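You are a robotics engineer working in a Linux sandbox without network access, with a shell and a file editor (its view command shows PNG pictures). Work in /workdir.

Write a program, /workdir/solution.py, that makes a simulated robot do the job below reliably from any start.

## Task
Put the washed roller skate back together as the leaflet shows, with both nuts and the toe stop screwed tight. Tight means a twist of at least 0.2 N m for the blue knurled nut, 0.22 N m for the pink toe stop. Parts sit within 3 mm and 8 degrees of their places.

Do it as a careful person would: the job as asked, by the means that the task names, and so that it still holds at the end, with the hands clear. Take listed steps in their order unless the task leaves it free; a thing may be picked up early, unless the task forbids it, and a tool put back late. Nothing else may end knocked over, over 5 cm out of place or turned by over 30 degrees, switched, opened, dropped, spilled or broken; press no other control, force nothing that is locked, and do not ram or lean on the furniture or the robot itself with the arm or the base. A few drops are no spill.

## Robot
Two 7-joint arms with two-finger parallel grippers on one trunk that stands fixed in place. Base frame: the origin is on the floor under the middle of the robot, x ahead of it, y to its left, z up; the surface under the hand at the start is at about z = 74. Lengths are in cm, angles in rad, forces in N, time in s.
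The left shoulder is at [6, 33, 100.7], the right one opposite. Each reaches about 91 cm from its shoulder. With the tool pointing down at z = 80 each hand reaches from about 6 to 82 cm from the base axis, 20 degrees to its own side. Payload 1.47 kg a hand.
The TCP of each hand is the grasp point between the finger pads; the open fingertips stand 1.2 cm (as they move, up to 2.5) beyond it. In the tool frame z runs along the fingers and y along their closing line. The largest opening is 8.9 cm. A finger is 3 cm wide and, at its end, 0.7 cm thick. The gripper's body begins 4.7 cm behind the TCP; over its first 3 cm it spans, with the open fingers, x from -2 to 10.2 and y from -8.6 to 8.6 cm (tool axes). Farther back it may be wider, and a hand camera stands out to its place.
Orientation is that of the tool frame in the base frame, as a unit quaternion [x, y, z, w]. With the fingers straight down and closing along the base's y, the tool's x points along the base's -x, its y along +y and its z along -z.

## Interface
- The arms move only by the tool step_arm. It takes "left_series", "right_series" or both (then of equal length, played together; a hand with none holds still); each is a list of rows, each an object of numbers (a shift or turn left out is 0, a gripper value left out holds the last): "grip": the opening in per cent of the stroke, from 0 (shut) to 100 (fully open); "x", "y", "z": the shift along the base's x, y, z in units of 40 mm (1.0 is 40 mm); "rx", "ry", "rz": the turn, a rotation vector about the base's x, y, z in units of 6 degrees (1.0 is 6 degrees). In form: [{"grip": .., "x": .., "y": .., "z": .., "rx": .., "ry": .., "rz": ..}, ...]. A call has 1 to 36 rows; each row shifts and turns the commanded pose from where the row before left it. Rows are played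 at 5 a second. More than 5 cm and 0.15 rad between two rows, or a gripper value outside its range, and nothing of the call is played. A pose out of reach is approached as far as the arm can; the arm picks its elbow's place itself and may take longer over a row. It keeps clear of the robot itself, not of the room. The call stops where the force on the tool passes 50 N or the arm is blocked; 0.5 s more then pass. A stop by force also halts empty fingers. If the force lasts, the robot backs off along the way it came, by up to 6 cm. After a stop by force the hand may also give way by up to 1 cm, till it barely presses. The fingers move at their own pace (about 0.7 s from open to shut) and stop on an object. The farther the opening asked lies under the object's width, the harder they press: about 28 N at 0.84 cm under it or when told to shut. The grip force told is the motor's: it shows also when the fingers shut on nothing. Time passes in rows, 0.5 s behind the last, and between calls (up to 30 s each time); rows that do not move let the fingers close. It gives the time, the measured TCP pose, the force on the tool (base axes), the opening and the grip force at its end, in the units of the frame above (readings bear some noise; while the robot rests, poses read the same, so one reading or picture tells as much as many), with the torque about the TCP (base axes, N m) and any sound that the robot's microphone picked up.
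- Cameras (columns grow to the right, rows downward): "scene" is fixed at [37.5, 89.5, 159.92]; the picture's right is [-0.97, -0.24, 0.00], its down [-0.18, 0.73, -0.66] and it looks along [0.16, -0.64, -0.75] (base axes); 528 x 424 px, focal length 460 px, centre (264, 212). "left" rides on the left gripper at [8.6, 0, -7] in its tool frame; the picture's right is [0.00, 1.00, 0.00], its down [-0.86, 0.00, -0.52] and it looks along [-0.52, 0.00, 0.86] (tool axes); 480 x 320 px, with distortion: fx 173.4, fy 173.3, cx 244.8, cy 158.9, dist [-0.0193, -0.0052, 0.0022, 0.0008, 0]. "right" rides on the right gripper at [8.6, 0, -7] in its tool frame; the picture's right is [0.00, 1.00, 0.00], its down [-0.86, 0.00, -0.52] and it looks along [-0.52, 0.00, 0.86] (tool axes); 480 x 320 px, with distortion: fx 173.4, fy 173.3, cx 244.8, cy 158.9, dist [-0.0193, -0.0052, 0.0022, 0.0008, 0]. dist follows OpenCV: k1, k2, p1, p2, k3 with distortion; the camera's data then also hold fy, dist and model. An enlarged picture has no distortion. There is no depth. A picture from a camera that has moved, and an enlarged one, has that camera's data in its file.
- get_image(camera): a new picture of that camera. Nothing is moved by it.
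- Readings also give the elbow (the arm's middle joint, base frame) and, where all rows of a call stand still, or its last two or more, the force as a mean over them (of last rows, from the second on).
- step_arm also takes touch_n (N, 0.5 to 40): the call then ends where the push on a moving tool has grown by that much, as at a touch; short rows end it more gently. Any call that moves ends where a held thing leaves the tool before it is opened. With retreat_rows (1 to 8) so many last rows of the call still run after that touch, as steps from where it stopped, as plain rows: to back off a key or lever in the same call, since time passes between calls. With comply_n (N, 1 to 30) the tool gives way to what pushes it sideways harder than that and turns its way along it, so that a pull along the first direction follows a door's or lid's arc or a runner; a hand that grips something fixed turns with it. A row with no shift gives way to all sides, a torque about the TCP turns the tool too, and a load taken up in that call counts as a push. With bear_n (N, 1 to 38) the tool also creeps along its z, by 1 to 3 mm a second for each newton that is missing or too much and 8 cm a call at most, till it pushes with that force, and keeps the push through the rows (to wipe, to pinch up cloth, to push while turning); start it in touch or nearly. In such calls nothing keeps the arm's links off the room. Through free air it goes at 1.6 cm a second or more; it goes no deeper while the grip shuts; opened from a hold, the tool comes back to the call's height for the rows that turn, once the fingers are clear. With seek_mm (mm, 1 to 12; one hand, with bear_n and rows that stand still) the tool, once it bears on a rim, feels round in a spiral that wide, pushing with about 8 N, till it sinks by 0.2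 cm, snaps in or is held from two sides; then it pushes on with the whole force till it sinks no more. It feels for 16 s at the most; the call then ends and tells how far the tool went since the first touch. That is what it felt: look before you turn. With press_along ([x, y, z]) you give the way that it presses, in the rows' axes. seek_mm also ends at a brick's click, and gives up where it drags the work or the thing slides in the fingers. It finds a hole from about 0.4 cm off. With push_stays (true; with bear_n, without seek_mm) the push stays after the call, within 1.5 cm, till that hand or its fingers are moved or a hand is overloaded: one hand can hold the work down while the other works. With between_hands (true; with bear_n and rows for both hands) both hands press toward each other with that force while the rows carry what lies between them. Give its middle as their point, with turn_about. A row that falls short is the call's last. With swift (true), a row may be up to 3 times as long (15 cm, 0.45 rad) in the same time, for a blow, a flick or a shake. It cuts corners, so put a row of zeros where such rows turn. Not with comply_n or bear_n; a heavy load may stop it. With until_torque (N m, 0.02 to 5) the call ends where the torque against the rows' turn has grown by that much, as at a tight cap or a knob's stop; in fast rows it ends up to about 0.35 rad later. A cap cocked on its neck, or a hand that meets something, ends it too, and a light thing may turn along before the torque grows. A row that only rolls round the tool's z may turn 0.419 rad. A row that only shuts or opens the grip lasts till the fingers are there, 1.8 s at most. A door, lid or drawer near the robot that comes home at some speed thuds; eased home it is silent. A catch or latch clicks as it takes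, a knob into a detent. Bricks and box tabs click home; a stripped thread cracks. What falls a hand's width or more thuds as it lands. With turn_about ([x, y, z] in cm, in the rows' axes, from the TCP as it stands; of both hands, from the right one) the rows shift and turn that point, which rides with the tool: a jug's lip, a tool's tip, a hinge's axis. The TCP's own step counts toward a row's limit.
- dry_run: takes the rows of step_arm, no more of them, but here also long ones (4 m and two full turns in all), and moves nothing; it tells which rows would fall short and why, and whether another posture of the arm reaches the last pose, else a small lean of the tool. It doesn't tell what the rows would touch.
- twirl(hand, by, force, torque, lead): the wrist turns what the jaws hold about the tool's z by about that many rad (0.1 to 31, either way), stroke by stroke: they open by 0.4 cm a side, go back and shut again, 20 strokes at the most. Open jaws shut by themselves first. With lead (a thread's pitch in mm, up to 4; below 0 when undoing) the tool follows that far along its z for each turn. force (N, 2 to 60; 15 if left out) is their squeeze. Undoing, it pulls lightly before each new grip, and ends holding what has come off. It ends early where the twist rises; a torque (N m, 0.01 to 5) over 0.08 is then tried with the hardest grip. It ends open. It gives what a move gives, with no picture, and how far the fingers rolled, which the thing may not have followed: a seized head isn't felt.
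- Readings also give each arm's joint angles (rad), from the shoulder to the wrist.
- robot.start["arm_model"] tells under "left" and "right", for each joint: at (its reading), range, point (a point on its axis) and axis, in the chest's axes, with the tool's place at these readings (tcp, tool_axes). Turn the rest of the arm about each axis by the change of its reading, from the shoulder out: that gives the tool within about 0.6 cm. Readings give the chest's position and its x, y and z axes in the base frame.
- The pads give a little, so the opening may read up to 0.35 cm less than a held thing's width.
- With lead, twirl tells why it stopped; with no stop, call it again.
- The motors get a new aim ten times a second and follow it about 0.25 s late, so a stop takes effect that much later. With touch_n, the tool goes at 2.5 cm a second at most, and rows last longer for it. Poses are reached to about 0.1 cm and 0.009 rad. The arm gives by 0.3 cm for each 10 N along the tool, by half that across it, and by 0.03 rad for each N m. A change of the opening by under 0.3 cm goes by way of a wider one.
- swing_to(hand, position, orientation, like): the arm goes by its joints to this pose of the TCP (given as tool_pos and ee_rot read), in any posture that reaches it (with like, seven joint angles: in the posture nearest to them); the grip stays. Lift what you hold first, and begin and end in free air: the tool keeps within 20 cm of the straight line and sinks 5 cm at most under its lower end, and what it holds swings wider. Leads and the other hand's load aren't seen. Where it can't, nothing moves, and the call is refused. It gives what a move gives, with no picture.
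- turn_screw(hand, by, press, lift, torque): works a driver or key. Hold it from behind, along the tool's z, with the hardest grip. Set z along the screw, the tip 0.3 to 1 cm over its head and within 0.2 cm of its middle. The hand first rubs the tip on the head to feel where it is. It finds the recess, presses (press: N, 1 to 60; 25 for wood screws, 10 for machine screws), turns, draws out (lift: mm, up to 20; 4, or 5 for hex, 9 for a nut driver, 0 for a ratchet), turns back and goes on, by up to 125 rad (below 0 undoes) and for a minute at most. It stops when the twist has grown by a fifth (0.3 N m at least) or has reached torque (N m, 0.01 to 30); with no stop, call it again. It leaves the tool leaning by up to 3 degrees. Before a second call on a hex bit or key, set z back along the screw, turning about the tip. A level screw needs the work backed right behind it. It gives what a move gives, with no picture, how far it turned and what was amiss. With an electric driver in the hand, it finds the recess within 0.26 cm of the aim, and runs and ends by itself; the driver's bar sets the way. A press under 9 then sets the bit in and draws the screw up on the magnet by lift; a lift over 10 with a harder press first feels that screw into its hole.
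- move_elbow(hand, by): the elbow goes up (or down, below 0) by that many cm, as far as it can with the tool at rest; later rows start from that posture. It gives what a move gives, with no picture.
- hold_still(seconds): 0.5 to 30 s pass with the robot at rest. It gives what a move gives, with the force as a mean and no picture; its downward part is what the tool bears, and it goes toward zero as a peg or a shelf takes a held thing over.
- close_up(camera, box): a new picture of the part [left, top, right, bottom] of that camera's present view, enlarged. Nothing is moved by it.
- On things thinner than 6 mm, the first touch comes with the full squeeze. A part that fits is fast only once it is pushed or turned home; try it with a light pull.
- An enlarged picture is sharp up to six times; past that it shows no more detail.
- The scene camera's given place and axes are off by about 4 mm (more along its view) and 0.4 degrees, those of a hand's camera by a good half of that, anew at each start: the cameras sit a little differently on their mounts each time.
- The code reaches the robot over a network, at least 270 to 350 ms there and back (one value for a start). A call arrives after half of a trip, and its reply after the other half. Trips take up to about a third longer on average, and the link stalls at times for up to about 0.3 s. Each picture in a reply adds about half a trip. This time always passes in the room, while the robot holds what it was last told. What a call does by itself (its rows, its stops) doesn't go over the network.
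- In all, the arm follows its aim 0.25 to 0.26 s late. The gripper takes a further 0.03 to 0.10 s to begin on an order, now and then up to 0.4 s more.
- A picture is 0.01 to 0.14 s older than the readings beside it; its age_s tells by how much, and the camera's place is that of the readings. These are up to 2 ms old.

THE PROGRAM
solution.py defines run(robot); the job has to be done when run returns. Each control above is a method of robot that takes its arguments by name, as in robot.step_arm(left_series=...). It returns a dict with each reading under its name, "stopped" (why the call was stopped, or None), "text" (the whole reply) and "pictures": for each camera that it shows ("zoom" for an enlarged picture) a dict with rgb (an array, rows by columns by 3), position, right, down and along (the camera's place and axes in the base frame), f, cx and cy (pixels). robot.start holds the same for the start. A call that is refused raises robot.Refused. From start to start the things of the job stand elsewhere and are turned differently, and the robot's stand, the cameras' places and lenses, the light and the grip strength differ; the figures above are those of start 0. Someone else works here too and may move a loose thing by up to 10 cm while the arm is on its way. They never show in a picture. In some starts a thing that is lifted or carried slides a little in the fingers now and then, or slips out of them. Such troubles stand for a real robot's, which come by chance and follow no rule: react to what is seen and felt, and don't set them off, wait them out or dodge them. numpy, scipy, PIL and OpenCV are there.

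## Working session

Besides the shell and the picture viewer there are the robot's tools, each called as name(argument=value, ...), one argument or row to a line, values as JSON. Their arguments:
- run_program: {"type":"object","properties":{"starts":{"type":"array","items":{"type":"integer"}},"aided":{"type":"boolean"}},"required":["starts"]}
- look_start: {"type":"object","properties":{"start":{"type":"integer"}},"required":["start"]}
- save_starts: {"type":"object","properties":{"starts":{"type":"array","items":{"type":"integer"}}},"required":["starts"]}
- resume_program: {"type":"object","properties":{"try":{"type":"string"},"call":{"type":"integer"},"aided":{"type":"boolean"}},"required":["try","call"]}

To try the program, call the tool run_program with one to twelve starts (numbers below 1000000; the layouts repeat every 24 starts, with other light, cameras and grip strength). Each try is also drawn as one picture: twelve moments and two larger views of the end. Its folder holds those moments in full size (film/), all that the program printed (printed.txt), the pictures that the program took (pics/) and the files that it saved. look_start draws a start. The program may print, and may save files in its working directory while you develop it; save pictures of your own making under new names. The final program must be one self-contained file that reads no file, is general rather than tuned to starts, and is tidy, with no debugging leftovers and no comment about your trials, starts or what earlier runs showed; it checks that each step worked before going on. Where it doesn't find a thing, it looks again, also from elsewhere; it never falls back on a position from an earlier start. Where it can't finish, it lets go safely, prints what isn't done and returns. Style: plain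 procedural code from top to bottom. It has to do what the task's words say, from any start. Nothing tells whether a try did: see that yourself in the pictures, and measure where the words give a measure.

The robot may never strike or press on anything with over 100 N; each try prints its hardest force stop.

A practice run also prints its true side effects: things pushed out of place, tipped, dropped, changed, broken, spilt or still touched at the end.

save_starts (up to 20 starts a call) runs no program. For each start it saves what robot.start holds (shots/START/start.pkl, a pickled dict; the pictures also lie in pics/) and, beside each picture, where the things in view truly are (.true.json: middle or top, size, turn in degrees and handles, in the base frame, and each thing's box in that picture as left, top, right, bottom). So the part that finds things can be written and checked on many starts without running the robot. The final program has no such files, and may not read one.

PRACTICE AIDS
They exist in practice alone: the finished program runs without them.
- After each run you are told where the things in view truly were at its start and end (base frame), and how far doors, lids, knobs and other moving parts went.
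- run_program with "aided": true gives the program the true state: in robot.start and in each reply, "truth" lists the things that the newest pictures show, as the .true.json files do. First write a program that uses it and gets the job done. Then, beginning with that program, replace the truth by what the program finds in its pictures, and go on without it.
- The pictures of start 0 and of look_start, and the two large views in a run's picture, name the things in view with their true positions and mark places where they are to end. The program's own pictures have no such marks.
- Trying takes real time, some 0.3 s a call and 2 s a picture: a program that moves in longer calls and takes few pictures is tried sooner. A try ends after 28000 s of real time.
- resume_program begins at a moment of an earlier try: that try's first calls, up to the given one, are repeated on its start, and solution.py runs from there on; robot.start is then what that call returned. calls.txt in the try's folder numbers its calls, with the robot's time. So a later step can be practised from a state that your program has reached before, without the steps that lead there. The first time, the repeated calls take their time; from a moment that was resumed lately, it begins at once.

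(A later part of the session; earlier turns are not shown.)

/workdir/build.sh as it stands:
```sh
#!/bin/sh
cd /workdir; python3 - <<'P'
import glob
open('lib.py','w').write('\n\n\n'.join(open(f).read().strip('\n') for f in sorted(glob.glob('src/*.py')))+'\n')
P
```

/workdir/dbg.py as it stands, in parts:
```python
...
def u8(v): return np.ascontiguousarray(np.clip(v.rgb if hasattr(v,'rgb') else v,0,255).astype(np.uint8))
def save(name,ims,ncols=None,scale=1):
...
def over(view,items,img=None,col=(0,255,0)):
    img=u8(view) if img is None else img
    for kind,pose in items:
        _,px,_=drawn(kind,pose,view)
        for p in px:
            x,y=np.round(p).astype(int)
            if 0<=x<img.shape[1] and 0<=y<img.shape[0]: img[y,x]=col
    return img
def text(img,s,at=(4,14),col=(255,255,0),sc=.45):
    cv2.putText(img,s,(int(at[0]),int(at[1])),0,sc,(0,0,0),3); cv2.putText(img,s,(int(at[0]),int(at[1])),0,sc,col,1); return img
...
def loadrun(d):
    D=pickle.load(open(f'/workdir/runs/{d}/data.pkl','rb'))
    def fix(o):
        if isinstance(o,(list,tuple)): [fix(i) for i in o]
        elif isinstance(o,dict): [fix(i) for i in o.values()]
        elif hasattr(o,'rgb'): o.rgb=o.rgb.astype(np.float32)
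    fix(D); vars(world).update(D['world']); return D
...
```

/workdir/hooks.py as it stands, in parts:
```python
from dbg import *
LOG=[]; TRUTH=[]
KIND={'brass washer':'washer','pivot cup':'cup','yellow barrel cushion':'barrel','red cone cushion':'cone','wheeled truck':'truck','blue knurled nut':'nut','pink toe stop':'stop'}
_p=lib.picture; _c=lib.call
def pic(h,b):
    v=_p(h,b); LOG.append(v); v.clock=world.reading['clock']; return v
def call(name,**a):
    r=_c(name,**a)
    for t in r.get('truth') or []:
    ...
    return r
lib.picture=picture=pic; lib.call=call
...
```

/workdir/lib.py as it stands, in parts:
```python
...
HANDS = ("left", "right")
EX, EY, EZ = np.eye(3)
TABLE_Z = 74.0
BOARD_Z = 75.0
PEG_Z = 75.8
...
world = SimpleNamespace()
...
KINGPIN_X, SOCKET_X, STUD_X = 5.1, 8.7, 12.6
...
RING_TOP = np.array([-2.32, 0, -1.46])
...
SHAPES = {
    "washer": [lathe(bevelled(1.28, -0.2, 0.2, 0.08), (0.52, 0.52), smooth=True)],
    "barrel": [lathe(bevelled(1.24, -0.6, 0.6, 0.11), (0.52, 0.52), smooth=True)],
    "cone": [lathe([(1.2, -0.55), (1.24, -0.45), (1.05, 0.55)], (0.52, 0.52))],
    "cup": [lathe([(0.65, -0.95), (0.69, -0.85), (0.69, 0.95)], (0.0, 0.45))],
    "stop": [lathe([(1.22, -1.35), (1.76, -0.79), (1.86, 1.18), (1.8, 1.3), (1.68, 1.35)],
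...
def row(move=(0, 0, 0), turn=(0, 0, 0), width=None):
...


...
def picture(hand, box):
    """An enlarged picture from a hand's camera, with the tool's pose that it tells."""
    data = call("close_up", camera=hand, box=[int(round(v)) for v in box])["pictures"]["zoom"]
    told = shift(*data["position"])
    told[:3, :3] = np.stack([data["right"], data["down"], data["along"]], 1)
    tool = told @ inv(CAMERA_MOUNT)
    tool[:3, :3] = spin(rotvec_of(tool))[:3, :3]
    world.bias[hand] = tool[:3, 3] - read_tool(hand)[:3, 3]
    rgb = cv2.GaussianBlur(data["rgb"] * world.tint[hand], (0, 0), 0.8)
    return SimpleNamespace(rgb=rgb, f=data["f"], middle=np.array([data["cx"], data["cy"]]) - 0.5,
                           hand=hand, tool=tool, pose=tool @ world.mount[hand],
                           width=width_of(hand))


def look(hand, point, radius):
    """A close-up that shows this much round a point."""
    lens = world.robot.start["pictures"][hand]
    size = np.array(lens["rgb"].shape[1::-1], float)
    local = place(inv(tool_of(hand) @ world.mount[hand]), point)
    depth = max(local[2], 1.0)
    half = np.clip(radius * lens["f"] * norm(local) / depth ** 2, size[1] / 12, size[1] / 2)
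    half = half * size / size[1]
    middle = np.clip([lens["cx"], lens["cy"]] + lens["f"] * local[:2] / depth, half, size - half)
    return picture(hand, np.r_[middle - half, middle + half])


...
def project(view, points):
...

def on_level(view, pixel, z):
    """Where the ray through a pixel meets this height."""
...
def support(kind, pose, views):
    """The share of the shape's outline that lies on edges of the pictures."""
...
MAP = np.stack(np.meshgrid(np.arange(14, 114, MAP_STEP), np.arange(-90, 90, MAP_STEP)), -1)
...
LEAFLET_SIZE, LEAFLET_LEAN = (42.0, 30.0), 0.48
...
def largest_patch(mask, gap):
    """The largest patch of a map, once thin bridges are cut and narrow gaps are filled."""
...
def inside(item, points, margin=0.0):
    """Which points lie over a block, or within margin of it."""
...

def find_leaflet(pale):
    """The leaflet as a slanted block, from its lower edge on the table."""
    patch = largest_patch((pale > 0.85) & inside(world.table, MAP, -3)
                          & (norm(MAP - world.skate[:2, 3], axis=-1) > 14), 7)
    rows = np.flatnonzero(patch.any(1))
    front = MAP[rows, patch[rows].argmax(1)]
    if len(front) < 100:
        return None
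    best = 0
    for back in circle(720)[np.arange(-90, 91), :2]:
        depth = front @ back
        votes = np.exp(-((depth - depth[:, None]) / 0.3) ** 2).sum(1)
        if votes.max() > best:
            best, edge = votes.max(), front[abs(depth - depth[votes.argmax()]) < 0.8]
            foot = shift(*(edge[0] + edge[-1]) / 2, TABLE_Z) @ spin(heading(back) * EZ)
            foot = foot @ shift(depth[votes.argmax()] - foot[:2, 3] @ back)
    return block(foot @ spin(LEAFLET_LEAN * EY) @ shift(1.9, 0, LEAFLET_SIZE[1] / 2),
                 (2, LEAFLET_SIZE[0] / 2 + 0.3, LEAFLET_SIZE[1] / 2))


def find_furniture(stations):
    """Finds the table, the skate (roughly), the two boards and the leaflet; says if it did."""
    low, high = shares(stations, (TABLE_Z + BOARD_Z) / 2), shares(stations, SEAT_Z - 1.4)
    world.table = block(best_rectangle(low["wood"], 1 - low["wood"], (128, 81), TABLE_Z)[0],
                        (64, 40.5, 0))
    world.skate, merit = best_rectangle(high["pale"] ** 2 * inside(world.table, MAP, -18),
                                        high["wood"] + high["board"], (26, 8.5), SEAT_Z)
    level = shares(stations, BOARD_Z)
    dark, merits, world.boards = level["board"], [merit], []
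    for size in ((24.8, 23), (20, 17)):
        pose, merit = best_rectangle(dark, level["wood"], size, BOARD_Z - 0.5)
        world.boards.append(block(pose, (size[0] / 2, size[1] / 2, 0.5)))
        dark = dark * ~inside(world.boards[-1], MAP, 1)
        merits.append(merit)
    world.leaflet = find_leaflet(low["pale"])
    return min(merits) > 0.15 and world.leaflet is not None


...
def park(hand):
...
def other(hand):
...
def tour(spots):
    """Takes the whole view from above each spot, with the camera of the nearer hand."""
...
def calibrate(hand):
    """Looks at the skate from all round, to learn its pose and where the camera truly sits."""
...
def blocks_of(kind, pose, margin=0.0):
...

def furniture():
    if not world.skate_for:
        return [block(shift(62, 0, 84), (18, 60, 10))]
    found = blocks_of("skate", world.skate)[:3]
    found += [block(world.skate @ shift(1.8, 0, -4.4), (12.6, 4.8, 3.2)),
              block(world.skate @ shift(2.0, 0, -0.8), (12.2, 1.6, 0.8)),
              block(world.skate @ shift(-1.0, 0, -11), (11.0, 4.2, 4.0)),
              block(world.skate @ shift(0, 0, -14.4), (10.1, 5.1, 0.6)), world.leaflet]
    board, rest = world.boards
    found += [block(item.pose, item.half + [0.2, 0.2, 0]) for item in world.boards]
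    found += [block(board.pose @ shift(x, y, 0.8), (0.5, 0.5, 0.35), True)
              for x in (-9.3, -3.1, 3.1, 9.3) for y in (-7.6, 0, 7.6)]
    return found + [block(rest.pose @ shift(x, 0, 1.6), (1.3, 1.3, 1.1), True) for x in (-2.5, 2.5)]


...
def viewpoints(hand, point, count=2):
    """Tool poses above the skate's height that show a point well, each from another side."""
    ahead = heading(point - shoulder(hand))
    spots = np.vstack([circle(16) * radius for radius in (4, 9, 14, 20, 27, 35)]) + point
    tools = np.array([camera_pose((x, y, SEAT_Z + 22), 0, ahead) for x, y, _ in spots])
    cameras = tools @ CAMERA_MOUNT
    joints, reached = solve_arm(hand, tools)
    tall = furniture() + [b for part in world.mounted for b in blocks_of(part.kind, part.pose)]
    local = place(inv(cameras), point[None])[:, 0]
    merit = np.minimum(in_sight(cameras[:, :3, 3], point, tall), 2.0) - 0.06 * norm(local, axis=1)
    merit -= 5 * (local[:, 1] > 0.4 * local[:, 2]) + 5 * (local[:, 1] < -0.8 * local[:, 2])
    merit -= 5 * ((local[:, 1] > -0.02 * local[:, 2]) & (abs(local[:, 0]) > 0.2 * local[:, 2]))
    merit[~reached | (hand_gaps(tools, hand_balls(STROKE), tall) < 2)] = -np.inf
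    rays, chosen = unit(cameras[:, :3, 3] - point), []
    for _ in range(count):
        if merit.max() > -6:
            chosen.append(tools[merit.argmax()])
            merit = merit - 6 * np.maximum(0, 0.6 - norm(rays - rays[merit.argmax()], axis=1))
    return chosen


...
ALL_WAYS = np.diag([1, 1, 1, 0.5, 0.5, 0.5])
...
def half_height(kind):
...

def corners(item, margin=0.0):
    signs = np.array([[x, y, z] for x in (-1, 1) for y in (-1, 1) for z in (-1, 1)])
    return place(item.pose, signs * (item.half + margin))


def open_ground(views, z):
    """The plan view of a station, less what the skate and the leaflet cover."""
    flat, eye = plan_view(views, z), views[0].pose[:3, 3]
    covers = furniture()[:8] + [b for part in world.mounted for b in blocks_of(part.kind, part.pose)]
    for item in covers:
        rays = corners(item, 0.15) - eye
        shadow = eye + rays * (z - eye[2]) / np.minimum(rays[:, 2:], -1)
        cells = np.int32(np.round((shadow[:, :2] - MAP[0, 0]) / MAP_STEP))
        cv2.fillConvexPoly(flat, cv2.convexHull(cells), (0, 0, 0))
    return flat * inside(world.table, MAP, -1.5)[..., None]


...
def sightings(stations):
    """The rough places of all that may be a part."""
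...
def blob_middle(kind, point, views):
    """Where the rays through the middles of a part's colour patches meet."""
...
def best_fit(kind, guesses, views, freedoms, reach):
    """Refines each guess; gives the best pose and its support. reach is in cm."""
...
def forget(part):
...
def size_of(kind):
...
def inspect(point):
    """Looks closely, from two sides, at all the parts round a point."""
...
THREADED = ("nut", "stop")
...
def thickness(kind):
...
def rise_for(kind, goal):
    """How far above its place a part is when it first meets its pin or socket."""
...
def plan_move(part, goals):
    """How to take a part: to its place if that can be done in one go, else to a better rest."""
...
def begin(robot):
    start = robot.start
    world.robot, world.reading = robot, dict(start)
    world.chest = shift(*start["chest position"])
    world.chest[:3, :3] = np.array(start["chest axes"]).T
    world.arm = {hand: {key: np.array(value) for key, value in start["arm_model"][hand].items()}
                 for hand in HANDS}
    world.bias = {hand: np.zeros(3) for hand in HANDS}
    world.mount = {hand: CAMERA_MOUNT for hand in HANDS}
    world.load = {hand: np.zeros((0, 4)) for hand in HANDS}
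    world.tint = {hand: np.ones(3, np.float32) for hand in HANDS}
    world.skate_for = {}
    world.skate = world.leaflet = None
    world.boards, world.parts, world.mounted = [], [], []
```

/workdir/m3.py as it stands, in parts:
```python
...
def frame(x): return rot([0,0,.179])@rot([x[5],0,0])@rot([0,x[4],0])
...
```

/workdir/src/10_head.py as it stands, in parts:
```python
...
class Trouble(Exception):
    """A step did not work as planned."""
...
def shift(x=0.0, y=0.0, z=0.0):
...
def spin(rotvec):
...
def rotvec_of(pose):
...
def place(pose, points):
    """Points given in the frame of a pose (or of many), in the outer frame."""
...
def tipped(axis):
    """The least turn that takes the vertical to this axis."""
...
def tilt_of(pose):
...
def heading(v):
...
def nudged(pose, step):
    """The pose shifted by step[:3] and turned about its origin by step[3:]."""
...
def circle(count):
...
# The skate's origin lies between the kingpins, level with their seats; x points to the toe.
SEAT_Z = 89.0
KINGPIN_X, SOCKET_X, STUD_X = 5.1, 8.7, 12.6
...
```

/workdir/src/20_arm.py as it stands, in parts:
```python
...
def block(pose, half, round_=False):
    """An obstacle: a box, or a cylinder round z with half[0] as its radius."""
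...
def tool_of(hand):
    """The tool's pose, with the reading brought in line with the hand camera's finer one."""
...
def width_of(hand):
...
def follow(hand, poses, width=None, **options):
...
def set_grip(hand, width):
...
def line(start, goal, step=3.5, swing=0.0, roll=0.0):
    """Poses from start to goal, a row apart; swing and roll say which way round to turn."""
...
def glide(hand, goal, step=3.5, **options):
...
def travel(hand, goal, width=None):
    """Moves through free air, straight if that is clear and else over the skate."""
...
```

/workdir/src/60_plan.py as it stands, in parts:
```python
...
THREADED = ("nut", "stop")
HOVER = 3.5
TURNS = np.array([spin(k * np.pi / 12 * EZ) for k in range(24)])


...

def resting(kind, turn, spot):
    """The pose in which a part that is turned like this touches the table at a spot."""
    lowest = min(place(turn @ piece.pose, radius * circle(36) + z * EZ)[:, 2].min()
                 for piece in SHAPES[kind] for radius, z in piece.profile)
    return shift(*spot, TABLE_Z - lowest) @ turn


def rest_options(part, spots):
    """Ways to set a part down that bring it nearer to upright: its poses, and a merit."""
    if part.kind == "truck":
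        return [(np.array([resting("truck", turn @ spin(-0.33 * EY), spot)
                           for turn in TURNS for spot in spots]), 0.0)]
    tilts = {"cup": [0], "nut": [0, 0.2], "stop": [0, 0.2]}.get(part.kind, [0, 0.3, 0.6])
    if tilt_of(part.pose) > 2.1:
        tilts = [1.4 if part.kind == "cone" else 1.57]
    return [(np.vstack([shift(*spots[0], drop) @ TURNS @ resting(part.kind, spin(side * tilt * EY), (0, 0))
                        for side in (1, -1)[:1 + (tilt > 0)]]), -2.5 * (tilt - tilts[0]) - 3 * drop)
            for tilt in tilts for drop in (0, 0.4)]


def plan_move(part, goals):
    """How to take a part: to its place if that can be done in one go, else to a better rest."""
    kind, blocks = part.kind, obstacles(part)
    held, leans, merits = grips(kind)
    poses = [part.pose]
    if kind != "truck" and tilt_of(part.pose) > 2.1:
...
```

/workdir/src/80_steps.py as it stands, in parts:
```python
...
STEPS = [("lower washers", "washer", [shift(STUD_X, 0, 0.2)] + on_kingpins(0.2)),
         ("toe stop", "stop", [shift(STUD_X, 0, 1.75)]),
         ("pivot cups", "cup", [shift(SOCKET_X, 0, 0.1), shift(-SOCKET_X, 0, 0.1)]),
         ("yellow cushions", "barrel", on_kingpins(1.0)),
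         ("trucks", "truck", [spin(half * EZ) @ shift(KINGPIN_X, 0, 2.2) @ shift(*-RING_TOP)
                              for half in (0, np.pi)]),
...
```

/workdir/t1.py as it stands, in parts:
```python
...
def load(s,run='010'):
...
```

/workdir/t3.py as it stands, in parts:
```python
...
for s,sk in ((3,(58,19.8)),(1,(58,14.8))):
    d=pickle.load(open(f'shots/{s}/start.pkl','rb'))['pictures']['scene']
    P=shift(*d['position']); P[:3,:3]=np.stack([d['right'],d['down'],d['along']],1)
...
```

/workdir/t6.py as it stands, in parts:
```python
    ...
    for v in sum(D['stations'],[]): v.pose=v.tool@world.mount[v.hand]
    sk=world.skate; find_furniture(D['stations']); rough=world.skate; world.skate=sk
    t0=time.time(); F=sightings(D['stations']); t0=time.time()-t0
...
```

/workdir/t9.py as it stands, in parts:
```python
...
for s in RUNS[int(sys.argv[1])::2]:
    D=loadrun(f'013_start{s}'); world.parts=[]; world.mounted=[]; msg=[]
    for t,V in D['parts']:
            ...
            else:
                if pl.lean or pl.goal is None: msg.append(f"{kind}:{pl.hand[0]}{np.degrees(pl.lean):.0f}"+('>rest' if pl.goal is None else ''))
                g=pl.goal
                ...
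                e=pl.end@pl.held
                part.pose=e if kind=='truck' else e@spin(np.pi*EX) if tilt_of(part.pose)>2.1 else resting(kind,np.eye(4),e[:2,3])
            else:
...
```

View /workdir/v/a.png

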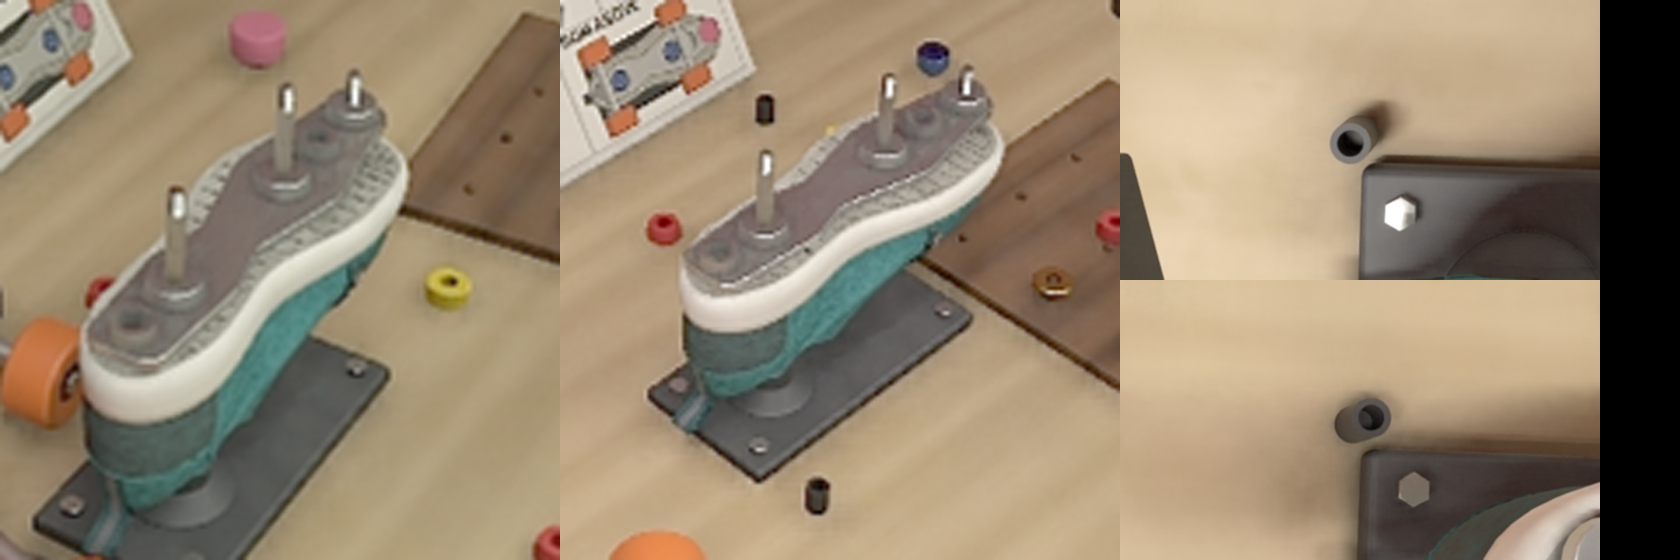

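```bash
cd /workdir && cat > ed.py <<'E'
def sub(f,a,b):
    p='/workdir/src/'+[n for n in __import__('os').listdir('/workdir/src') if n.startswith(str(f))][0]
    s=open(p).read(); assert s.count(a)==1,(f,s.count(a),a); open(p,'w').write(s.replace(a,b))
def fn(f,name,new):
    import re
    p='/workdir/src/'+[n for n in __import__('os').listdir('/workdir/src') if n.startswith(str(f))][0]
    s=open(p).read(); m=re.search(r'^def '+name+r'\(.*?(?=\n\n\n|\Z)',s,re.S|re.M); assert m,name
    open(p,'w').write((s[:m.start()]+new.strip('\n')+s[m.end():]).replace('\n'*6,'\n'*3).rstrip('\n')+'\n')
E
python3 - <<'E'
from ed import *
fn(50,'furniture','''
def skate_blocks():
    """The skate on its stand, with what has been put on it."""
    boxes = [((2.0, 0, -0.8), (12.2, 1.6, 0.8)), ((-1.5, 0, -7.6), (5.5, 3.5, 6.4)),
             ((-11, 0, -11), (1.0, 0.8, 3.0)), ((0, 0, -14.5), (10.05, 5.05, 0.5))]
    drums = [((-7, 0, -6.7), (3.7, 3.7, 5.5)), ((6.7, 0, -4.7), (4.8, 4.8, 3.5)),
             ((10.3, 0, -4.2), (3.7, 3.7, 3.0))]
    drums += [((x, y, -13.8), (0.65, 0.65, 0.2)) for x in (-8.7, 8.7) for y in (-3.65, 3.65)]
    found = blocks_of("skate", world.skate)[:3]
    found += [block(world.skate @ shift(*middle), half) for middle, half in boxes]
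    found += [block(world.skate @ shift(*middle), half, True) for middle, half in drums]
    return found + [item for part in world.mounted for item in blocks_of(part.kind, part.pose)]


def furniture():
    if not world.skate_for:
        return [block(shift(62, 0, 84), (18, 60, 10))]
    board, rest = world.boards
    found = skate_blocks() + [world.leaflet]
    found += [block(item.pose, item.half + [0.2, 0.2, 0]) for item in world.boards]
    found += [block(board.pose @ shift(x, y, 0.8), (0.5, 0.5, 0.35), True)
              for x in (-9.3, -3.1, 3.1, 9.3) for y in (-7.6, 0, 7.6)]
    return found + [block(rest.pose @ shift(x, 0, 1.6), (1.3, 1.3, 1.1), True) for x in (-2.5, 2.5)]
''')
sub(50,'''((2.0, 0, -0.8), (12.2, 1.6, 0.8))''','''((2.0, 0, -1.2), (12.2, 2.0, 0.3))''')
sub(50,'''blocks_of("skate", world.skate)[:3]''','''blocks_of("skate", world.skate)[:5]
    drums += [((x, 0, -0.5), (1.3, 1.3, 0.45)) for x in (KINGPIN_X, -KINGPIN_X, STUD_X)]''')
sub(50,'''furniture() + [b for part in world.mounted for b in blocks_of(part.kind, part.pose)]''','furniture()')
sub(50,'''    covers = furniture()[:8] + [b for part in world.mounted for b in blocks_of(part.kind, part.pose)]
    for item in covers:''','''    for item in skate_blocks() + [world.leaflet]:''')
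fn(50,'corners','''
def corners(item, margin=0.0):
    rim = circle(12) if item.round else np.array([[1, 1, 0], [1, -1, 0], [-1, -1, 0], [-1, 1, 0]])
    return place(item.pose, np.vstack([rim + EZ, rim - EZ]) * (item.half + margin))
''')
fn(40,'find_leaflet','''
def find_leaflet(bare):
    """The leaflet as a slanted block, from where its lower edge ends the bare table."""
    patch = largest_patch((bare < 0.3) & inside(world.table, MAP, -3)
                          & (MAP[..., 0] > world.skate[0, 3] + 12), 1)
    rows = np.flatnonzero(patch.any(1))
    front = MAP[rows, patch[rows].argmax(1)]
    best, foot = 60, None
    for back in circle(720)[np.arange(-90, 91), :2] if len(front) else ():
        depth = front @ back
        votes = np.exp(-((depth - depth[:, None]) / 0.3) ** 2).sum(1)
        if votes.max() > best:
            best, edge = votes.max(), front[abs(depth - depth[votes.argmax()]) < 1.2]
            foot = shift(*(edge[0] + edge[-1]) / 2, TABLE_Z) @ spin(heading(back) * EZ)
            foot = foot @ shift(depth[votes.argmax()] - foot[:2, 3] @ back)
    if foot is None:
        return None
    return block(foot @ spin(LEAFLET_LEAN * EY) @ shift(1.9, 0, LEAFLET_SIZE[1] / 2),
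                 (2, LEAFLET_SIZE[0] / 2 + 0.3, LEAFLET_SIZE[1] / 2))
''')
sub(40,'find_leaflet(low["pale"])','find_leaflet(low["wood"] + low["board"])')
fn(50,'locate','''
def lowest_point(kind, pose):
    points = np.vstack([place(pose @ piece.pose, radius * circle(36) + z * EZ)
                        for piece in SHAPES[kind] for radius, z in piece.profile])
    return points[points[:, 2].argmin()]


def grounded(kind, pose, view):
    """The pose moved along the line of sight till the part rests on what is under it."""
    low, levels = lowest_point(kind, pose), [PEG_Z] if kind == "washer" else []
    raised = world.boards + [block(world.skate, (10, 5, 0))]
    under = low if abs(pose[2, 2]) < 0.99 else pose[:3, 3]
    levels += [BOARD_Z] * any(inside(item, under, 0.7) for item in raised)
    levels += [TABLE_Z] * (not any(inside(item, under, -0.7) for item in raised))
    change = min((level - low[2] for level in levels), key=abs)
    if abs(change) > 0.6:
        return pose
    middle = on_level(view, project(view, pose[:3, 3]), pose[2, 3] + change)
    return shift(*middle - pose[:3, 3]) @ pose


def locate(kind, rough, views):
    """The pose of a part that lies anyhow near a rough place, and its support."""
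    if kind == "truck":
        axle, _ = best_fit("wheels", [nudged(rough, np.r_[0, 0, z, roll * rough[:3, 0]])
                                      for z in (-0.4, 0.6) for roll in (-0.2, 0, 0.2)],
                           views, ALL_WAYS, 1.0)
        return best_fit(kind, [axle @ spin(pitch * EY) @ spin(half * EZ) for half in (0, np.pi)
                               for pitch in np.arange(14) * np.pi / 7], views, ALL_WAYS, 0.5)
    middle = shift(*blob_middle(kind, rough[:3, 3], views))
    axes = [EZ, -EZ] + [np.sin(tilt) * way + np.cos(tilt) * EZ for tilt, count in
                        ((0.6, 6), (1.1, 9), (1.6, 12), (2.1, 9), (2.6, 5)) for way in circle(count)]
    pose, _ = best_fit(kind, [middle @ tipped(axis) for axis in axes], views, ALL_WAYS, 0.35)
    pose, merit = best_fit(kind, [pose, pose @ spin(np.pi * EX)], views, ALL_WAYS, 0.2)
    if kind in ("washer", "barrel") and pose[2, 2] < 0:
        pose = pose @ spin(np.pi * EX)
    fits = [(merit - (abs(pose[2, 2]) > 0.985), merit, pose)]
    stands = [shift(*on_level(views[0], project(views[0], pose[:3, 3]), z + half_height(kind)))
              for z in (TABLE_Z, BOARD_Z, PEG_Z)] + [shift(*pose[:3, 3])]
    for up, bonus in ((EZ, 0.05), (-EZ, 0.02))[:1 if kind in ("washer", "barrel") else 2]:
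        pose, merit = best_fit(kind, [stand @ tipped(up) for stand in stands], views, ALL_WAYS[:3], 0.2)
        fits.append((merit + bonus, merit, pose))
    _, merit, pose = max(fits, key=lambda fit: fit[0])
    return grounded(kind, pose, views[0]), merit
''')
fn(60,'resting','''
def resting(kind, turn, spot):
    """The pose in which a part that is turned like this touches the table at a spot."""
    return shift(*spot, TABLE_Z - lowest_point(kind, turn)[2]) @ turn
''')
fn(60,'rest_options','''
def rest_options(part, spots):
    """Ways to set a part down, each with its poses and a merit: the nearer upright the better."""
    kind = part.kind
    if kind == "truck":
        return [(np.array([shift(*spot) @ turn @ resting(kind, spin(-0.34 * EY), (0, 0))
                           for turn in TURNS for spot in spots]), 0.0)]
    tilts = {"cup": [0], "nut": [0, 0.2], "stop": [0, 0.2]}.get(kind, [0, 0.3, 0.6])
    tilts = [(tilt, -2.5 * tilt) for tilt in tilts]
    on_side = {"cone": 1.75, "stop": 1.52}.get(kind, 1.57)
    if tilt_of(part.pose) > UPSIDE_DOWN:
        tilts = [(np.pi - on_side, 0.0), (0, -9.0)]
    elif tilt_of(part.pose) > 0.8:
        tilts.append((on_side, -9.0))
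    return [(np.vstack([shift(*spots[0], drop) @ TURNS @ resting(kind, spin(side * tilt * EY), (0, 0))
                        for side in (1, -1)[:1 + (tilt > 0)]]), merit - 3 * drop)
            for tilt, merit in tilts for drop in (0, 0.4)]
''')
s=open('src/60_plan.py').read().replace('> 2.1','> UPSIDE_DOWN').replace('< 2.1','< UPSIDE_DOWN').replace('HOVER = 3.5\n','HOVER = 3.5\nUPSIDE_DOWN = 2.1\n'); open('src/60_plan.py','w').write(s)
E
./build.sh; sed -i 's/else resting(kind,np.eye(4),e\[:2,3\])/else e if tilt_of(e)>1 else resting(kind,np.eye(4),e[:2,3])/; s/world.mounted=\[\]; msg=\[\]/world.mounted=[]; msg=[]; [setattr(v,"pose",v.tool@world.mount[v.hand]) for v in sum(D["stations"],[])]; sk=world.skate; find_furniture(D["stations"]); world.skate=sk; msg+=[world.leaflet.pose[:2,3]-t["centre"][:2] for t in D["truth"] if t["name"]=="leaflet"]/; s/if pl.lean or pl.goal is None/if abs(pl.lean)>.4 or pl.goal is None/' t9.py
export OMP_NUM_THREADS=1; (python3 t9.py 0 > o0.txt 2>&1 & python3 t9.py 1 > o1.txt 2>&1; wait); cat o0.txt o1.txt
```

```text
0 53 washer:l30 stop:r-10>rest cup:l-30 nut:r10>rest nut:r0>rest
7 43 [-0.89 -0.03] FAIL(truck [76.24 11.01 77.18] 20) cone:r-50>rest nut:l40>rest nut:r0>rest
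10 52 stop:l30>rest nut:r-30>rest
13 43 [-0.98  0.31] stop:r30>rest FAIL(cone [65.87 18.02 74.55] 180) cone:r-50>rest
18 33 [-0.88  0.45] cup:l30
23 53 stop:r-10>rest nut:r-20>rest
4 59 nut:l30>rest nut:r-30>rest
9 43 [-0.97  0.27] cup:l30 nut:r-50>rest
11 40 [-0.76  0.37] nut:r-20>rest
15 52 [-0.88 -0.18] nut:l-40>rest nut:r-40>rest
21 68 [-0.84  0.29] stop:r30>rest cone:r30>rest cone:r-50>rest nut:l40>rest
```

```bash
cd /workdir && cat > src/70_act.py <<'E'
# ---------------------------------------------------------------- handling the parts

def note(*words):
    pass


def force_on(hand):
    return np.array(world.reading[hand + "_contact_force"])


def feel_to(hand, goal, force, step=0.3):
    """Moves slowly toward a pose; says if it met something."""
    return bool(glide(hand, goal, step, touch_n=force))


def carry(hand, kind, held):
    """Makes the path planning aware of what the hand holds."""
    pieces = blocks_of(kind, held) if kind else []
    world.load[hand] = np.array([[*item.pose[:3, 3], item.half.max()] for item in pieces]).reshape(-1, 4)


def holding(hand, kind):
    return -0.6 < width_of(hand) - thickness(kind) < 0.3


def in_hand(hand, kind, held):
    """Looks at the part in the fingers; gives its pose in the tool frame."""
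    if not holding(hand, kind):
        raise Trouble("the %s is not between the fingers" % kind)
    view = look(hand, (tool_of(hand) @ held)[:3, 3], size_of(kind))
    pose = view.tool @ held
    across, closing, along = view.tool[:3, :3].T
    ways = np.array([[*across, 0, 0, 0], [*closing, 0, 0, 0], [*along, 0, 0, 0], [0, 0, 0, *closing / 2]])
    free, merit = best_fit(kind, [pose], [view], ALL_WAYS if kind == "truck" else ways, 0.4)
    flat, agreement = best_fit(kind, [pose], [view], ways[:2], 0.15)
    view.marks = [(kind, free)]
    note("in hand", kind, (inv(view.tool) @ free)[:3, 3] - held[:3, 3], np.degrees(rotvec_of(inv(view.tool) @ free @ inv(held))).round(1), round(merit, 2),
         "flat", (inv(view.tool) @ flat)[:2, 3] - held[:2, 3], round(agreement, 2))
    if merit < 0.3:
        raise Trouble("the %s cannot be made out between the fingers" % kind)
    return inv(view.tool) @ (flat if agreement > merit - 0.15 and kind != "truck" else free)


def pick(part, plan):
    """Takes a part up; gives its pose in the tool frame."""
    hand, kind = plan.hand, part.kind
    park(other(hand))
    travel(hand, plan.tool @ shift(z=-plan.back), thickness(kind) + plan.spare)
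    try:
        for back in (1.5, 0.0):
            view = look(hand, part.pose[:3, 3], size_of(kind))
            seen, merit = best_fit(kind, [part.pose], [view], ALL_WAYS[:2], 0.4)
            view.marks = [(kind, seen)]
            note("hover", seen[:2, 3] - part.pose[:2, 3], round(merit, 2))
            if merit < 0.25:
                raise Trouble("the %s is no longer where it was" % kind)
            plan.tool, part.pose = seen @ inv(part.pose) @ plan.tool, seen
            if feel_to(hand, plan.tool @ shift(z=-back), 4, 0.4):
                note("touched", tool_of(hand)[:3, 3] - plan.tool[:3, 3], force_on(hand))
                if norm(tool_of(hand)[:3, 3] - plan.tool[:3, 3]) > 0.3:
                    raise Trouble("the fingers met something beside the %s" % kind)
                glide(hand, shift(z=0.15) @ tool_of(hand))
        view = look(hand, part.pose[:3, 3], size_of(kind))
        held = inv(view.tool) @ plan.tool @ plan.held
        note("at grip", held[:3, 3] - plan.held[:3, 3])
        held[1, 3] = plan.held[1, 3]
        set_grip(hand, 0)
        note("gripped", width_of(hand), world.reading[hand + "_grip_force"], force_on(hand))
        if not holding(hand, kind):
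            raise Trouble("the fingers missed the %s" % kind)
    except Trouble:
        set_grip(hand, thickness(kind) + plan.spare)
        glide(hand, plan.tool @ shift(z=-plan.back), 1.5)
        raise
    lifted = shift(z=1.0) @ tool_of(hand)
    follow(hand, line(tool_of(hand), lifted, 0.5) + line(lifted, lifted @ shift(z=-plan.back), 1.2)[1:])
    forget(part)
    carry(hand, kind, held)
    return in_hand(hand, kind, held)


def let_go(hand, kind, rise):
    set_grip(hand, thickness(kind) + 0.7)
    carry(hand, None, None)
    glide(hand, shift(z=rise) @ tool_of(hand), 1.0)


def put_down(part, plan, held):
    hand, kind = plan.hand, part.kind
    tool = plan.end @ plan.held @ inv(held)
    travel(hand, shift(z=3.0) @ tool)
    touched = feel_to(hand, shift(z=-0.2) @ tool, 3)
    note("put down", touched, tool_of(hand)[:3, 3] - tool[:3, 3], force_on(hand))
    part.pose, part.exact = tool_of(hand) @ held, False
    world.parts.append(part)
    let_go(hand, kind, 4.0)


def entry_of(kind):
    """The point of a part that first meets its pin or socket."""
    return RING_TOP - 0.6 * EZ if kind == "truck" else -half_height(kind) * EZ


def line_up(hand, kind, held, goal):
    """Brings the part in the fingers to a pose in free air, as seen by the camera."""
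    for _ in range(7):
        held = in_hand(hand, kind, held)
        pose = tool_of(hand) @ held
        miss = place(goal, entry_of(kind)) - place(pose, entry_of(kind))
        turn = rotvec_of(goal @ inv(pose)) * [1, 1, kind == "truck"]
        note("line up", miss, np.degrees(turn).round(1))
        if norm(miss[:2]) < 0.05 and abs(miss[2]) < 0.3 and norm(turn) < 0.02:
            break
        arm = place(pose, entry_of(kind)) - tool_of(hand)[:3, 3]
        glide(hand, nudged(tool_of(hand), np.r_[miss + arm - place(spin(turn), arm), turn]))
    return held


def mount(part, plan, held):
    hand, kind = plan.hand, part.kind
    goal = plan.end @ plan.held
    rise = rise_for(kind, goal)
    travel(hand, shift(z=rise + 1.0) @ goal @ inv(held))
    held = line_up(hand, kind, held, shift(z=rise + 0.6) @ goal)

    def height():
        return (tool_of(hand) @ held)[2, 3] - goal[2, 3]

    for _ in range(4):
        touched = feel_to(hand, shift(z=-height() - 0.6) @ tool_of(hand), 4, 0.2)
        note("down", touched, round(height(), 2), (tool_of(hand) @ held)[:2, 3] - goal[:2, 3], force_on(hand))
        if height() < (1.3 if kind in THREADED else 0.2):
            break
        reply = call("step_arm", **{hand + "_series": [row()] * 3}, bear_n=8, seek_mm=3, press_along=[0, 0, -1])
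        note("seek", round(height(), 2), (tool_of(hand) @ held)[:2, 3] - goal[:2, 3], reply["text"].split("clock")[0], reply["stopped"])
        if kind == "cup":
            break
    if kind in THREADED:
        for _ in range(4):
            reply = call("twirl", hand=hand, by=31, force=25, torque=0.3, lead=1.5)
            note("twirl", round(height(), 2), reply["text"].split("clock")[0], reply["stopped"])
            if reply["stopped"] or height() < 0.1:
                break
    let_go(hand, kind, rise + 1)
    view = look(hand, goal[:3, 3], size_of(kind))
    pose, merit = best_fit(kind, [goal], [view], ALL_WAYS[2:3], 0.3)
    view.marks = [(kind, pose)]
    note("mounted", pose[:3, 3] - goal[:3, 3], round(merit, 2))
    part.pose = goal
    world.mounted.append(part)
E
cat >> src/80_steps.py <<'E'


def learn_the_place():
    stations = tour([(45, 30), (72, 23), (72, -17), (45, -20)])
    if not find_furniture(stations):
        raise Trouble("the skate was not found")
    for hand in HANDS[::-1]:
        if not calibrate(hand):
            raise Trouble("the skate was not made out from close by")
    for view in sum(stations, []):
        view.pose = view.tool @ world.mount[view.hand]
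    find_furniture(stations)
    world.skate = world.skate_for["left"]
    world.parts = sightings(stations)


def next_part(kind):
    for _ in range(8):
        known = [part for part in world.parts if part.kind == kind]
        if not known:
            raise Trouble("no %s was found" % kind)
        part = max(known, key=lambda part: part.weight)
        inspect(part.pose[:3, 3])
        if part.kind == kind and any(part is other_part for other_part in world.parts):
            return part


def do_step(kind, goals):
    while goals:
        part = next_part(kind)
        plan = plan_move(part, goals)
        note("PLAN", kind, part.pose[:3, 3], round(np.degrees(tilt_of(part.pose))), plan and (plan.hand, round(np.degrees(plan.lean)), plan.held[:3, 3], plan.spare, plan.back, round(plan.merit, 1), (plan.end @ plan.held)[:3, 3]))
        held = pick(part, plan)
        if plan.goal is None:
            put_down(part, plan, held)
            part.weight = 9
        else:
            mount(part, plan, held)
            goals = [goal for goal in goals if goal is not plan.goal]
E
cat > hooks.py <<'E'
from dbg import *
import os
LOG=[]; TRUTH=[]
KIND={'brass washer':'washer','pivot cup':'cup','yellow barrel cushion':'barrel','red cone cushion':'cone','wheeled truck':'truck','blue knurled nut':'nut','pink toe stop':'stop'}
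_p=lib.picture; _c=lib.call
def pic(h,b):
    v=_p(h,b); LOG.append(v); v.clock=world.reading['clock']
    if len(LOG)>150: LOG[-100]=small(LOG[-100])
    return v
def small(v):
    return v if hasattr(v,'jpg') else SimpleNamespace(**{**vars(v),'rgb':None,'jpg':cv2.imencode('.jpg',u8(v.rgb*.7+.5),[cv2.IMWRITE_JPEG_QUALITY,98,cv2.IMWRITE_JPEG_SAMPLING_FACTOR,cv2.IMWRITE_JPEG_SAMPLING_FACTOR_444])[1]})
def call(name,**a):
    r=_c(name,**a)
    if name!='close_up': open('replies.txt','a').write(f"--- {name} { {k:v for k,v in a.items() if 'series' not in k} }\n{r['text']}\n")
    return r
def fmt(w):
    if isinstance(w,(tuple,list)): return ' '.join(map(fmt,w))
    if isinstance(w,np.ndarray): return '['+' '.join(f'{x:.2f}'.replace('0.','.',1) if abs(x)<1 else f'{x:.2f}'.rstrip('0').rstrip('.') for x in w.ravel())+']'
    if isinstance(w,(float,np.floating)): return f'{w:.2f}'
    return str(w).replace('\n',' ')
def note(*w): open('log.txt','a').write(f"{world.reading['clock']:.0f} #{len(LOG)-1} {fmt(w)}\n")
lib.picture=picture=pic; lib.call=call; lib.note=note
def dump(out={},name='data.pkl'):
    out['world']={k:v for k,v in vars(world).items() if k not in('robot',)}; out['world']['reading']={k:v for k,v in world.reading.items() if k!='pictures'}
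    out['log']=[small(v) for v in LOG]
    pickle.dump(out,open(name,'wb'))
def getlog(d):
    D=pickle.load(open(f'/workdir/runs/{d}/data.pkl','rb')); vars(world).update(D['world']); return D['log']
def full(v):
    v.rgb=cv2.imdecode(v.jpg,1)/np.float32(.7); return v
def show(d,idx,ncols=3,scale=1,name='a.png'):
    L=getlog(d); save(name,[text(over(full(L[i]),getattr(L[i],'marks',[])),f'#{i}') for i in idx],ncols,scale)
E
./build.sh; cat > solution.py <<'E'
import sys; sys.path.insert(0,'/workdir')
from hooks import *
def run(robot):
    begin(robot)
    try:
        learn_the_place()
        for name,kind,goals in STEPS: do_step(kind,goals)
        for h in HANDS: park(h)
    finally: dump()
E
```

```text
(no output)
```

run_program(
  starts=[4],
  aided=true,
)

```text
start 4: the program crashed; ended at 287 s after 157 calls; force stops 0; side effects: none; picture: runs/014_start4/film.png
truly, at the start (base frame, cm): brass washer middle [53.5, -23.7, 76.0], turned -90.0 degrees; brass washer middle [53.5, -29.9, 76.0], turned -90.0 degrees; brass washer middle [53.5, -36.1, 76.0], turned -90.0 degrees; brass washer middle [53.5, -42.3, 76.0], turned -90.0 degrees; brass washer middle [61.0, -23.7, 76.0], turned -90.0 degrees; pivot cup middle [45.1, 13.6, 74.9], turned 42.0 degrees; yellow barrel cushion middle [64.2, -40.2, 75.6], turned 90.0 degrees; red cone cushion middle [33.8, -46.1, 74.5], turned -50.0 degrees; wheeled truck middle [58.1, 38.6, 77.0], turned 101.0 degrees; pivot cup middle [47.2, 4.5, 74.9], turned 27.0 degrees; yellow barrel cushion middle [74.5, -9.6, 74.6], turned -112.0 degrees; red cone cushion middle [44.5, -22.6, 74.5], turned 77.0 degrees; wheeled truck middle [42.4, -7.4, 76.6], turned -2.0 degrees; blue knurled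 nut middle [85.2, -20.2, 74.9], turned 3.0 degrees; blue knurled nut middle [51.2, -15.4, 74.9], turned -10.0 degrees; pink toe stop middle [66.7, -26.6, 76.3], turned -15.0 degrees
truly, at the end (base frame, cm): brass washer middle [58.0, 4.8, 89.1], turned -92.0 degrees; brass washer middle [53.5, -29.9, 76.0], turned -90.0 degrees; brass washer middle [58.0, -12.8, 89.1], turned -75.0 degrees; brass washer middle [58.1, -5.3, 89.1], turned -74.0 degrees; brass washer middle [61.0, -23.7, 76.0], turned -90.0 degrees; yellow barrel cushion middle [64.2, -40.2, 75.6], turned 90.0 degrees; red cone cushion middle [33.8, -46.1, 74.5], turned -50.0 degrees; wheeled truck middle [58.1, 38.6, 77.0], turned 101.0 degrees; pivot cup middle [47.2, 4.5, 74.9], turned 27.0 degrees; yellow barrel cushion middle [74.5, -9.6, 74.6], turned -112.0 degrees; red cone cushion middle [44.5, -22.6, 74.5], turned 77.0 degrees; wheeled truck middle [42.4, -7.4, 76.6], turned -2.0 degrees; blue knurled nut middle [85.2, -20.2, 74.9], turned 3.0 degrees; blue knurled nut middle [51.2, -15.4, 74.9], turned -10.0 degrees; pink toe stop middle [64.4, -34.4, 76.3], turned -15.0 degrees; parts board middle [61.0, -33.0, 75.1], turned -90.0 degrees
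Traceback (most recent call last):
  File "solution.py", line 7, in run
    for name,kind,goals in STEPS: do_step(kind,goals)
                                  ~~~~~~~^^^^^^^^^^^^
  File "/workdir/lib.py", line 1497, in do_step
    held = pick(part, plan)
  File "/workdir/lib.py", line 1352, in pick
    raise Trouble("the %s is no longer where it was" % kind)
lib.Trouble: the stop is no longer where it was
```

```bash
cd /workdir; head -c 7000 runs/014_start4/log.txt
```

```text
133 #56 PLAN washer [53.54 -36.05 76] 0 right 0 [.00 -.00 2.24] 1.30 3.50 5.50 [58.02 -12.78 89.2]
145 #57 hover [-.09 -.04] 0.83
149 #58 hover [.01 .02] 0.82
151 #59 at grip [-.01 -.06 -.02]
153 #59 gripped 2.59 28.00 [.60 .60 -.90]
155 #60 in hand washer [.01 -.00 -.03] [.00 -2.1 .00] 0.90 flat [-.02 -.01] 0.84
158 #61 in hand washer [-.06 .00 .06] [-.00 -2.5 .00] 0.85 flat [-.01 .00] 0.82
158 #61 line up [-.05 .01 -.53] [-.30 -.00 .00]
160 #62 in hand washer [-.05 .00 .06] [.00 -2.6 .00] 0.87 flat [-.00 -.00] 0.83
160 #62 line up [.04 .00 .03] [-.00 -.00 .00]
165 #62 down True -0.12 [-.05 -.04] [.50 -.60 .40]
168 #63 mounted [.00 .00 -.08] 0.69
175 #66 PLAN washer [53.53 -42.3 76] 0 right 0 [.00 -.00 2.24] 1.30 3.50 4.90 [58.02 -5.28 89.2]
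182 #67 hover [-.07 .03] 0.83
185 #68 hover [-.02 .01] 0.81
188 #69 at grip [-.05 .04 -.01]
190 #69 gripped 2.49 27.70 [1.1 .60 .50]
192 #70 in hand washer [-.02 -.01 .01] [.00 -1.7 .00] 0.87 flat [-.02 -.00] 0.84
196 #71 in hand washer [-.02 .00 .03] [-.00 -1.9 .00] 0.86 flat [-.00 .00] 0.84
196 #71 line up [.08 .05 -.38] [.20 .30 .00]
197 #72 in hand washer [-.17 -.00 .17] [-.00 -2.1 .00] 0.81 flat [-.00 -.00] 0.82
197 #72 line up [-.04 -.04 -.02] [-.10 -.20 .00]
199 #73 in hand washer [-.00 -.00 .01] [.00 -1.7 -.00] 0.84 flat [.00 -.00] 0.82
199 #73 line up [.00 -.01 .00] [-.10 -.20 .00]
207 #73 down True -0.09 [.02 .05] [.40 .30 .90]
210 #74 mounted [.00 .00 -.10] 0.63
219 #81 PLAN washer [53.53 -23.68 76] 0 right 0 [.00 -.00 2.24] 1.30 3.50 4.90 [58.02 4.92 89.2]
231 #82 hover [-.07 -.03] 0.84
233 #83 hover [-.00 .01] 0.81
236 #84 at grip [-.08 .07 .01]
238 #84 gripped 2.51 28.10 [.00 .40 -.40]
240 #85 in hand washer [.04 -.00 -.06] [-.00 -1.9 .00] 0.87 flat [-.03 .00] 0.81
245 #86 in hand washer [.06 -.00 -.06] [-.00 -1.8 -.00] 0.85 flat [-.00 -.00] 0.79
245 #86 line up [-.01 .02 -.28] [.00 -.00 .00]
250 #86 down True 2.64 [-.03 -.06] [-.70 .20 .50]
260 #86 seek -0.03 [-.08 -.13]  stopped in row 3 (right hand): it sank and bears again, or is held from two sides; the commanded pose is now the measured one
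262 #86 down True -0.04 [-.11 -.11] [.70 -.90 .40]
265 #87 mounted [.00 .00 .01] 0.44
275 #92 PLAN stop [66.74 -26.56 76.35] 0 right 0 [.00 -.00 2.32] 1.30 3.50 5.50 [58.02 -12.78 90.75]
284 #93 hover [-.31 .54] 0.05
```

```bash
cd /workdir && wc -l src/* | head -12; head -3 runs/014_start4/calls.txt | cut -c1-150; tail -2 runs/014_start4/calls.txt | cut -c1-150; grep -A3 "seek_mm" runs/014_start4/replies.txt | head -5; grep -h "^[A-Z]" runs/014_start4/replies.txt | sort | uniq -c | head -5; grep -A30 "seek_mm" runs/014_start4/replies.txt | grep -v "^left_\|^right_\|^chest" | head -8
python3 - <<'E'
from ed import *
sub(10,'SEAT_Z = 89.0','SEAT_Z = 88.9')
sub(30,'''    lens = world.robot.start["pictures"][hand]
''','''    lens = world.lens[hand]
''')
sub(90,'''    world.bias =''','''    world.lens = {hand: start["pictures"][hand] for hand in HANDS}
    world.bias =''')
fn(80,'do_step','''
def open_places(goals):
    return [goal for goal in goals
            if all(norm((world.skate @ goal - part.pose)[:3, 3]) > 0.3 for part in world.mounted)]


def move_one(kind, goals):
    part = next_part(kind)
    plan = plan_move(part, goals)
    note("PLAN", kind, part.pose[:3, 3], round(np.degrees(tilt_of(part.pose))), plan and (plan.hand, round(np.degrees(plan.lean)), plan.held[:3, 3], plan.spare, plan.back, round(plan.merit, 1), (plan.end @ plan.held)[:3, 3]))
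    held = pick(part, plan)
    if plan.goal is None:
        put_down(part, plan, held)
        part.weight = 9
    else:
        mount(part, plan, held)


def do_step(kind, goals):
    failures = 0
    while open_places(goals):
        try:
            move_one(kind, open_places(goals))
        except Trouble as trouble:
            note("TROUBLE", trouble)
            failures += 1
            if failures > 1:
                raise
''')
sub(70,'tool_of(hand), 4, 0.2)','tool_of(hand), 6, 0.2)')
E
cat >> hooks.py <<'E'
N=[0]
_c2=lib.call
def call2(name,**a): N[0]+=1; return _c2(name,**a)
lib.call=call2
_m=lib.move_one
def move_one(kind,goals):
    w={k:v for k,v in vars(world).items() if k!='robot'}; w['reading']={k:v for k,v in world.reading.items() if k!='pictures'}
    pickle.dump(w,open(f'state_{N[0]}.pkl','wb')); note('== call',N[0],kind); return _m(kind,goals)
lib.move_one=move_one
def resume(robot,d,n):
    vars(world).update(pickle.load(open(f'/workdir/runs/{d}/state_{n}.pkl','rb'))); world.robot=robot; world.reading.update(robot.start); N[0]=n
E
./build.sh
```

```text
  149 src/10_head.py
  231 src/20_arm.py
  219 src/30_vision.py
  202 src/40_survey.py
  311 src/50_parts.py
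  172 src/60_plan.py
  150 src/70_act.py
   55 src/80_steps.py
   14 src/90_run.py
 1503 total
1 4.3 s step_arm
2 9.8 s step_arm
3 10.2 s close_up
156 285.6 s step_arm
157 286.8 s step_arm
--- step_arm {'bear_n': 8, 'seek_mm': 3, 'press_along': [0, 0, -1]}
clock: 260.2
left_tool_pos: [27.06, 54.83, 112.0]
left_ee_rot: [0.922, 0.387, -0.001, 0.002]
--- step_arm {'bear_n': 8, 'seek_mm': 3, 'press_along': [0, 0, -1]}
clock: 260.2
right joints allow a turn about the tool's z of: [2.967, -3.665]
the right tool went since the first touch: [-0.13, -0.13, 0.01]
stopped in row 3 (right hand): it sank and bears again, or is held from two sides; the commanded pose is now the measured one
--- step_arm {'touch_n': 4}
clock: 261.7
```

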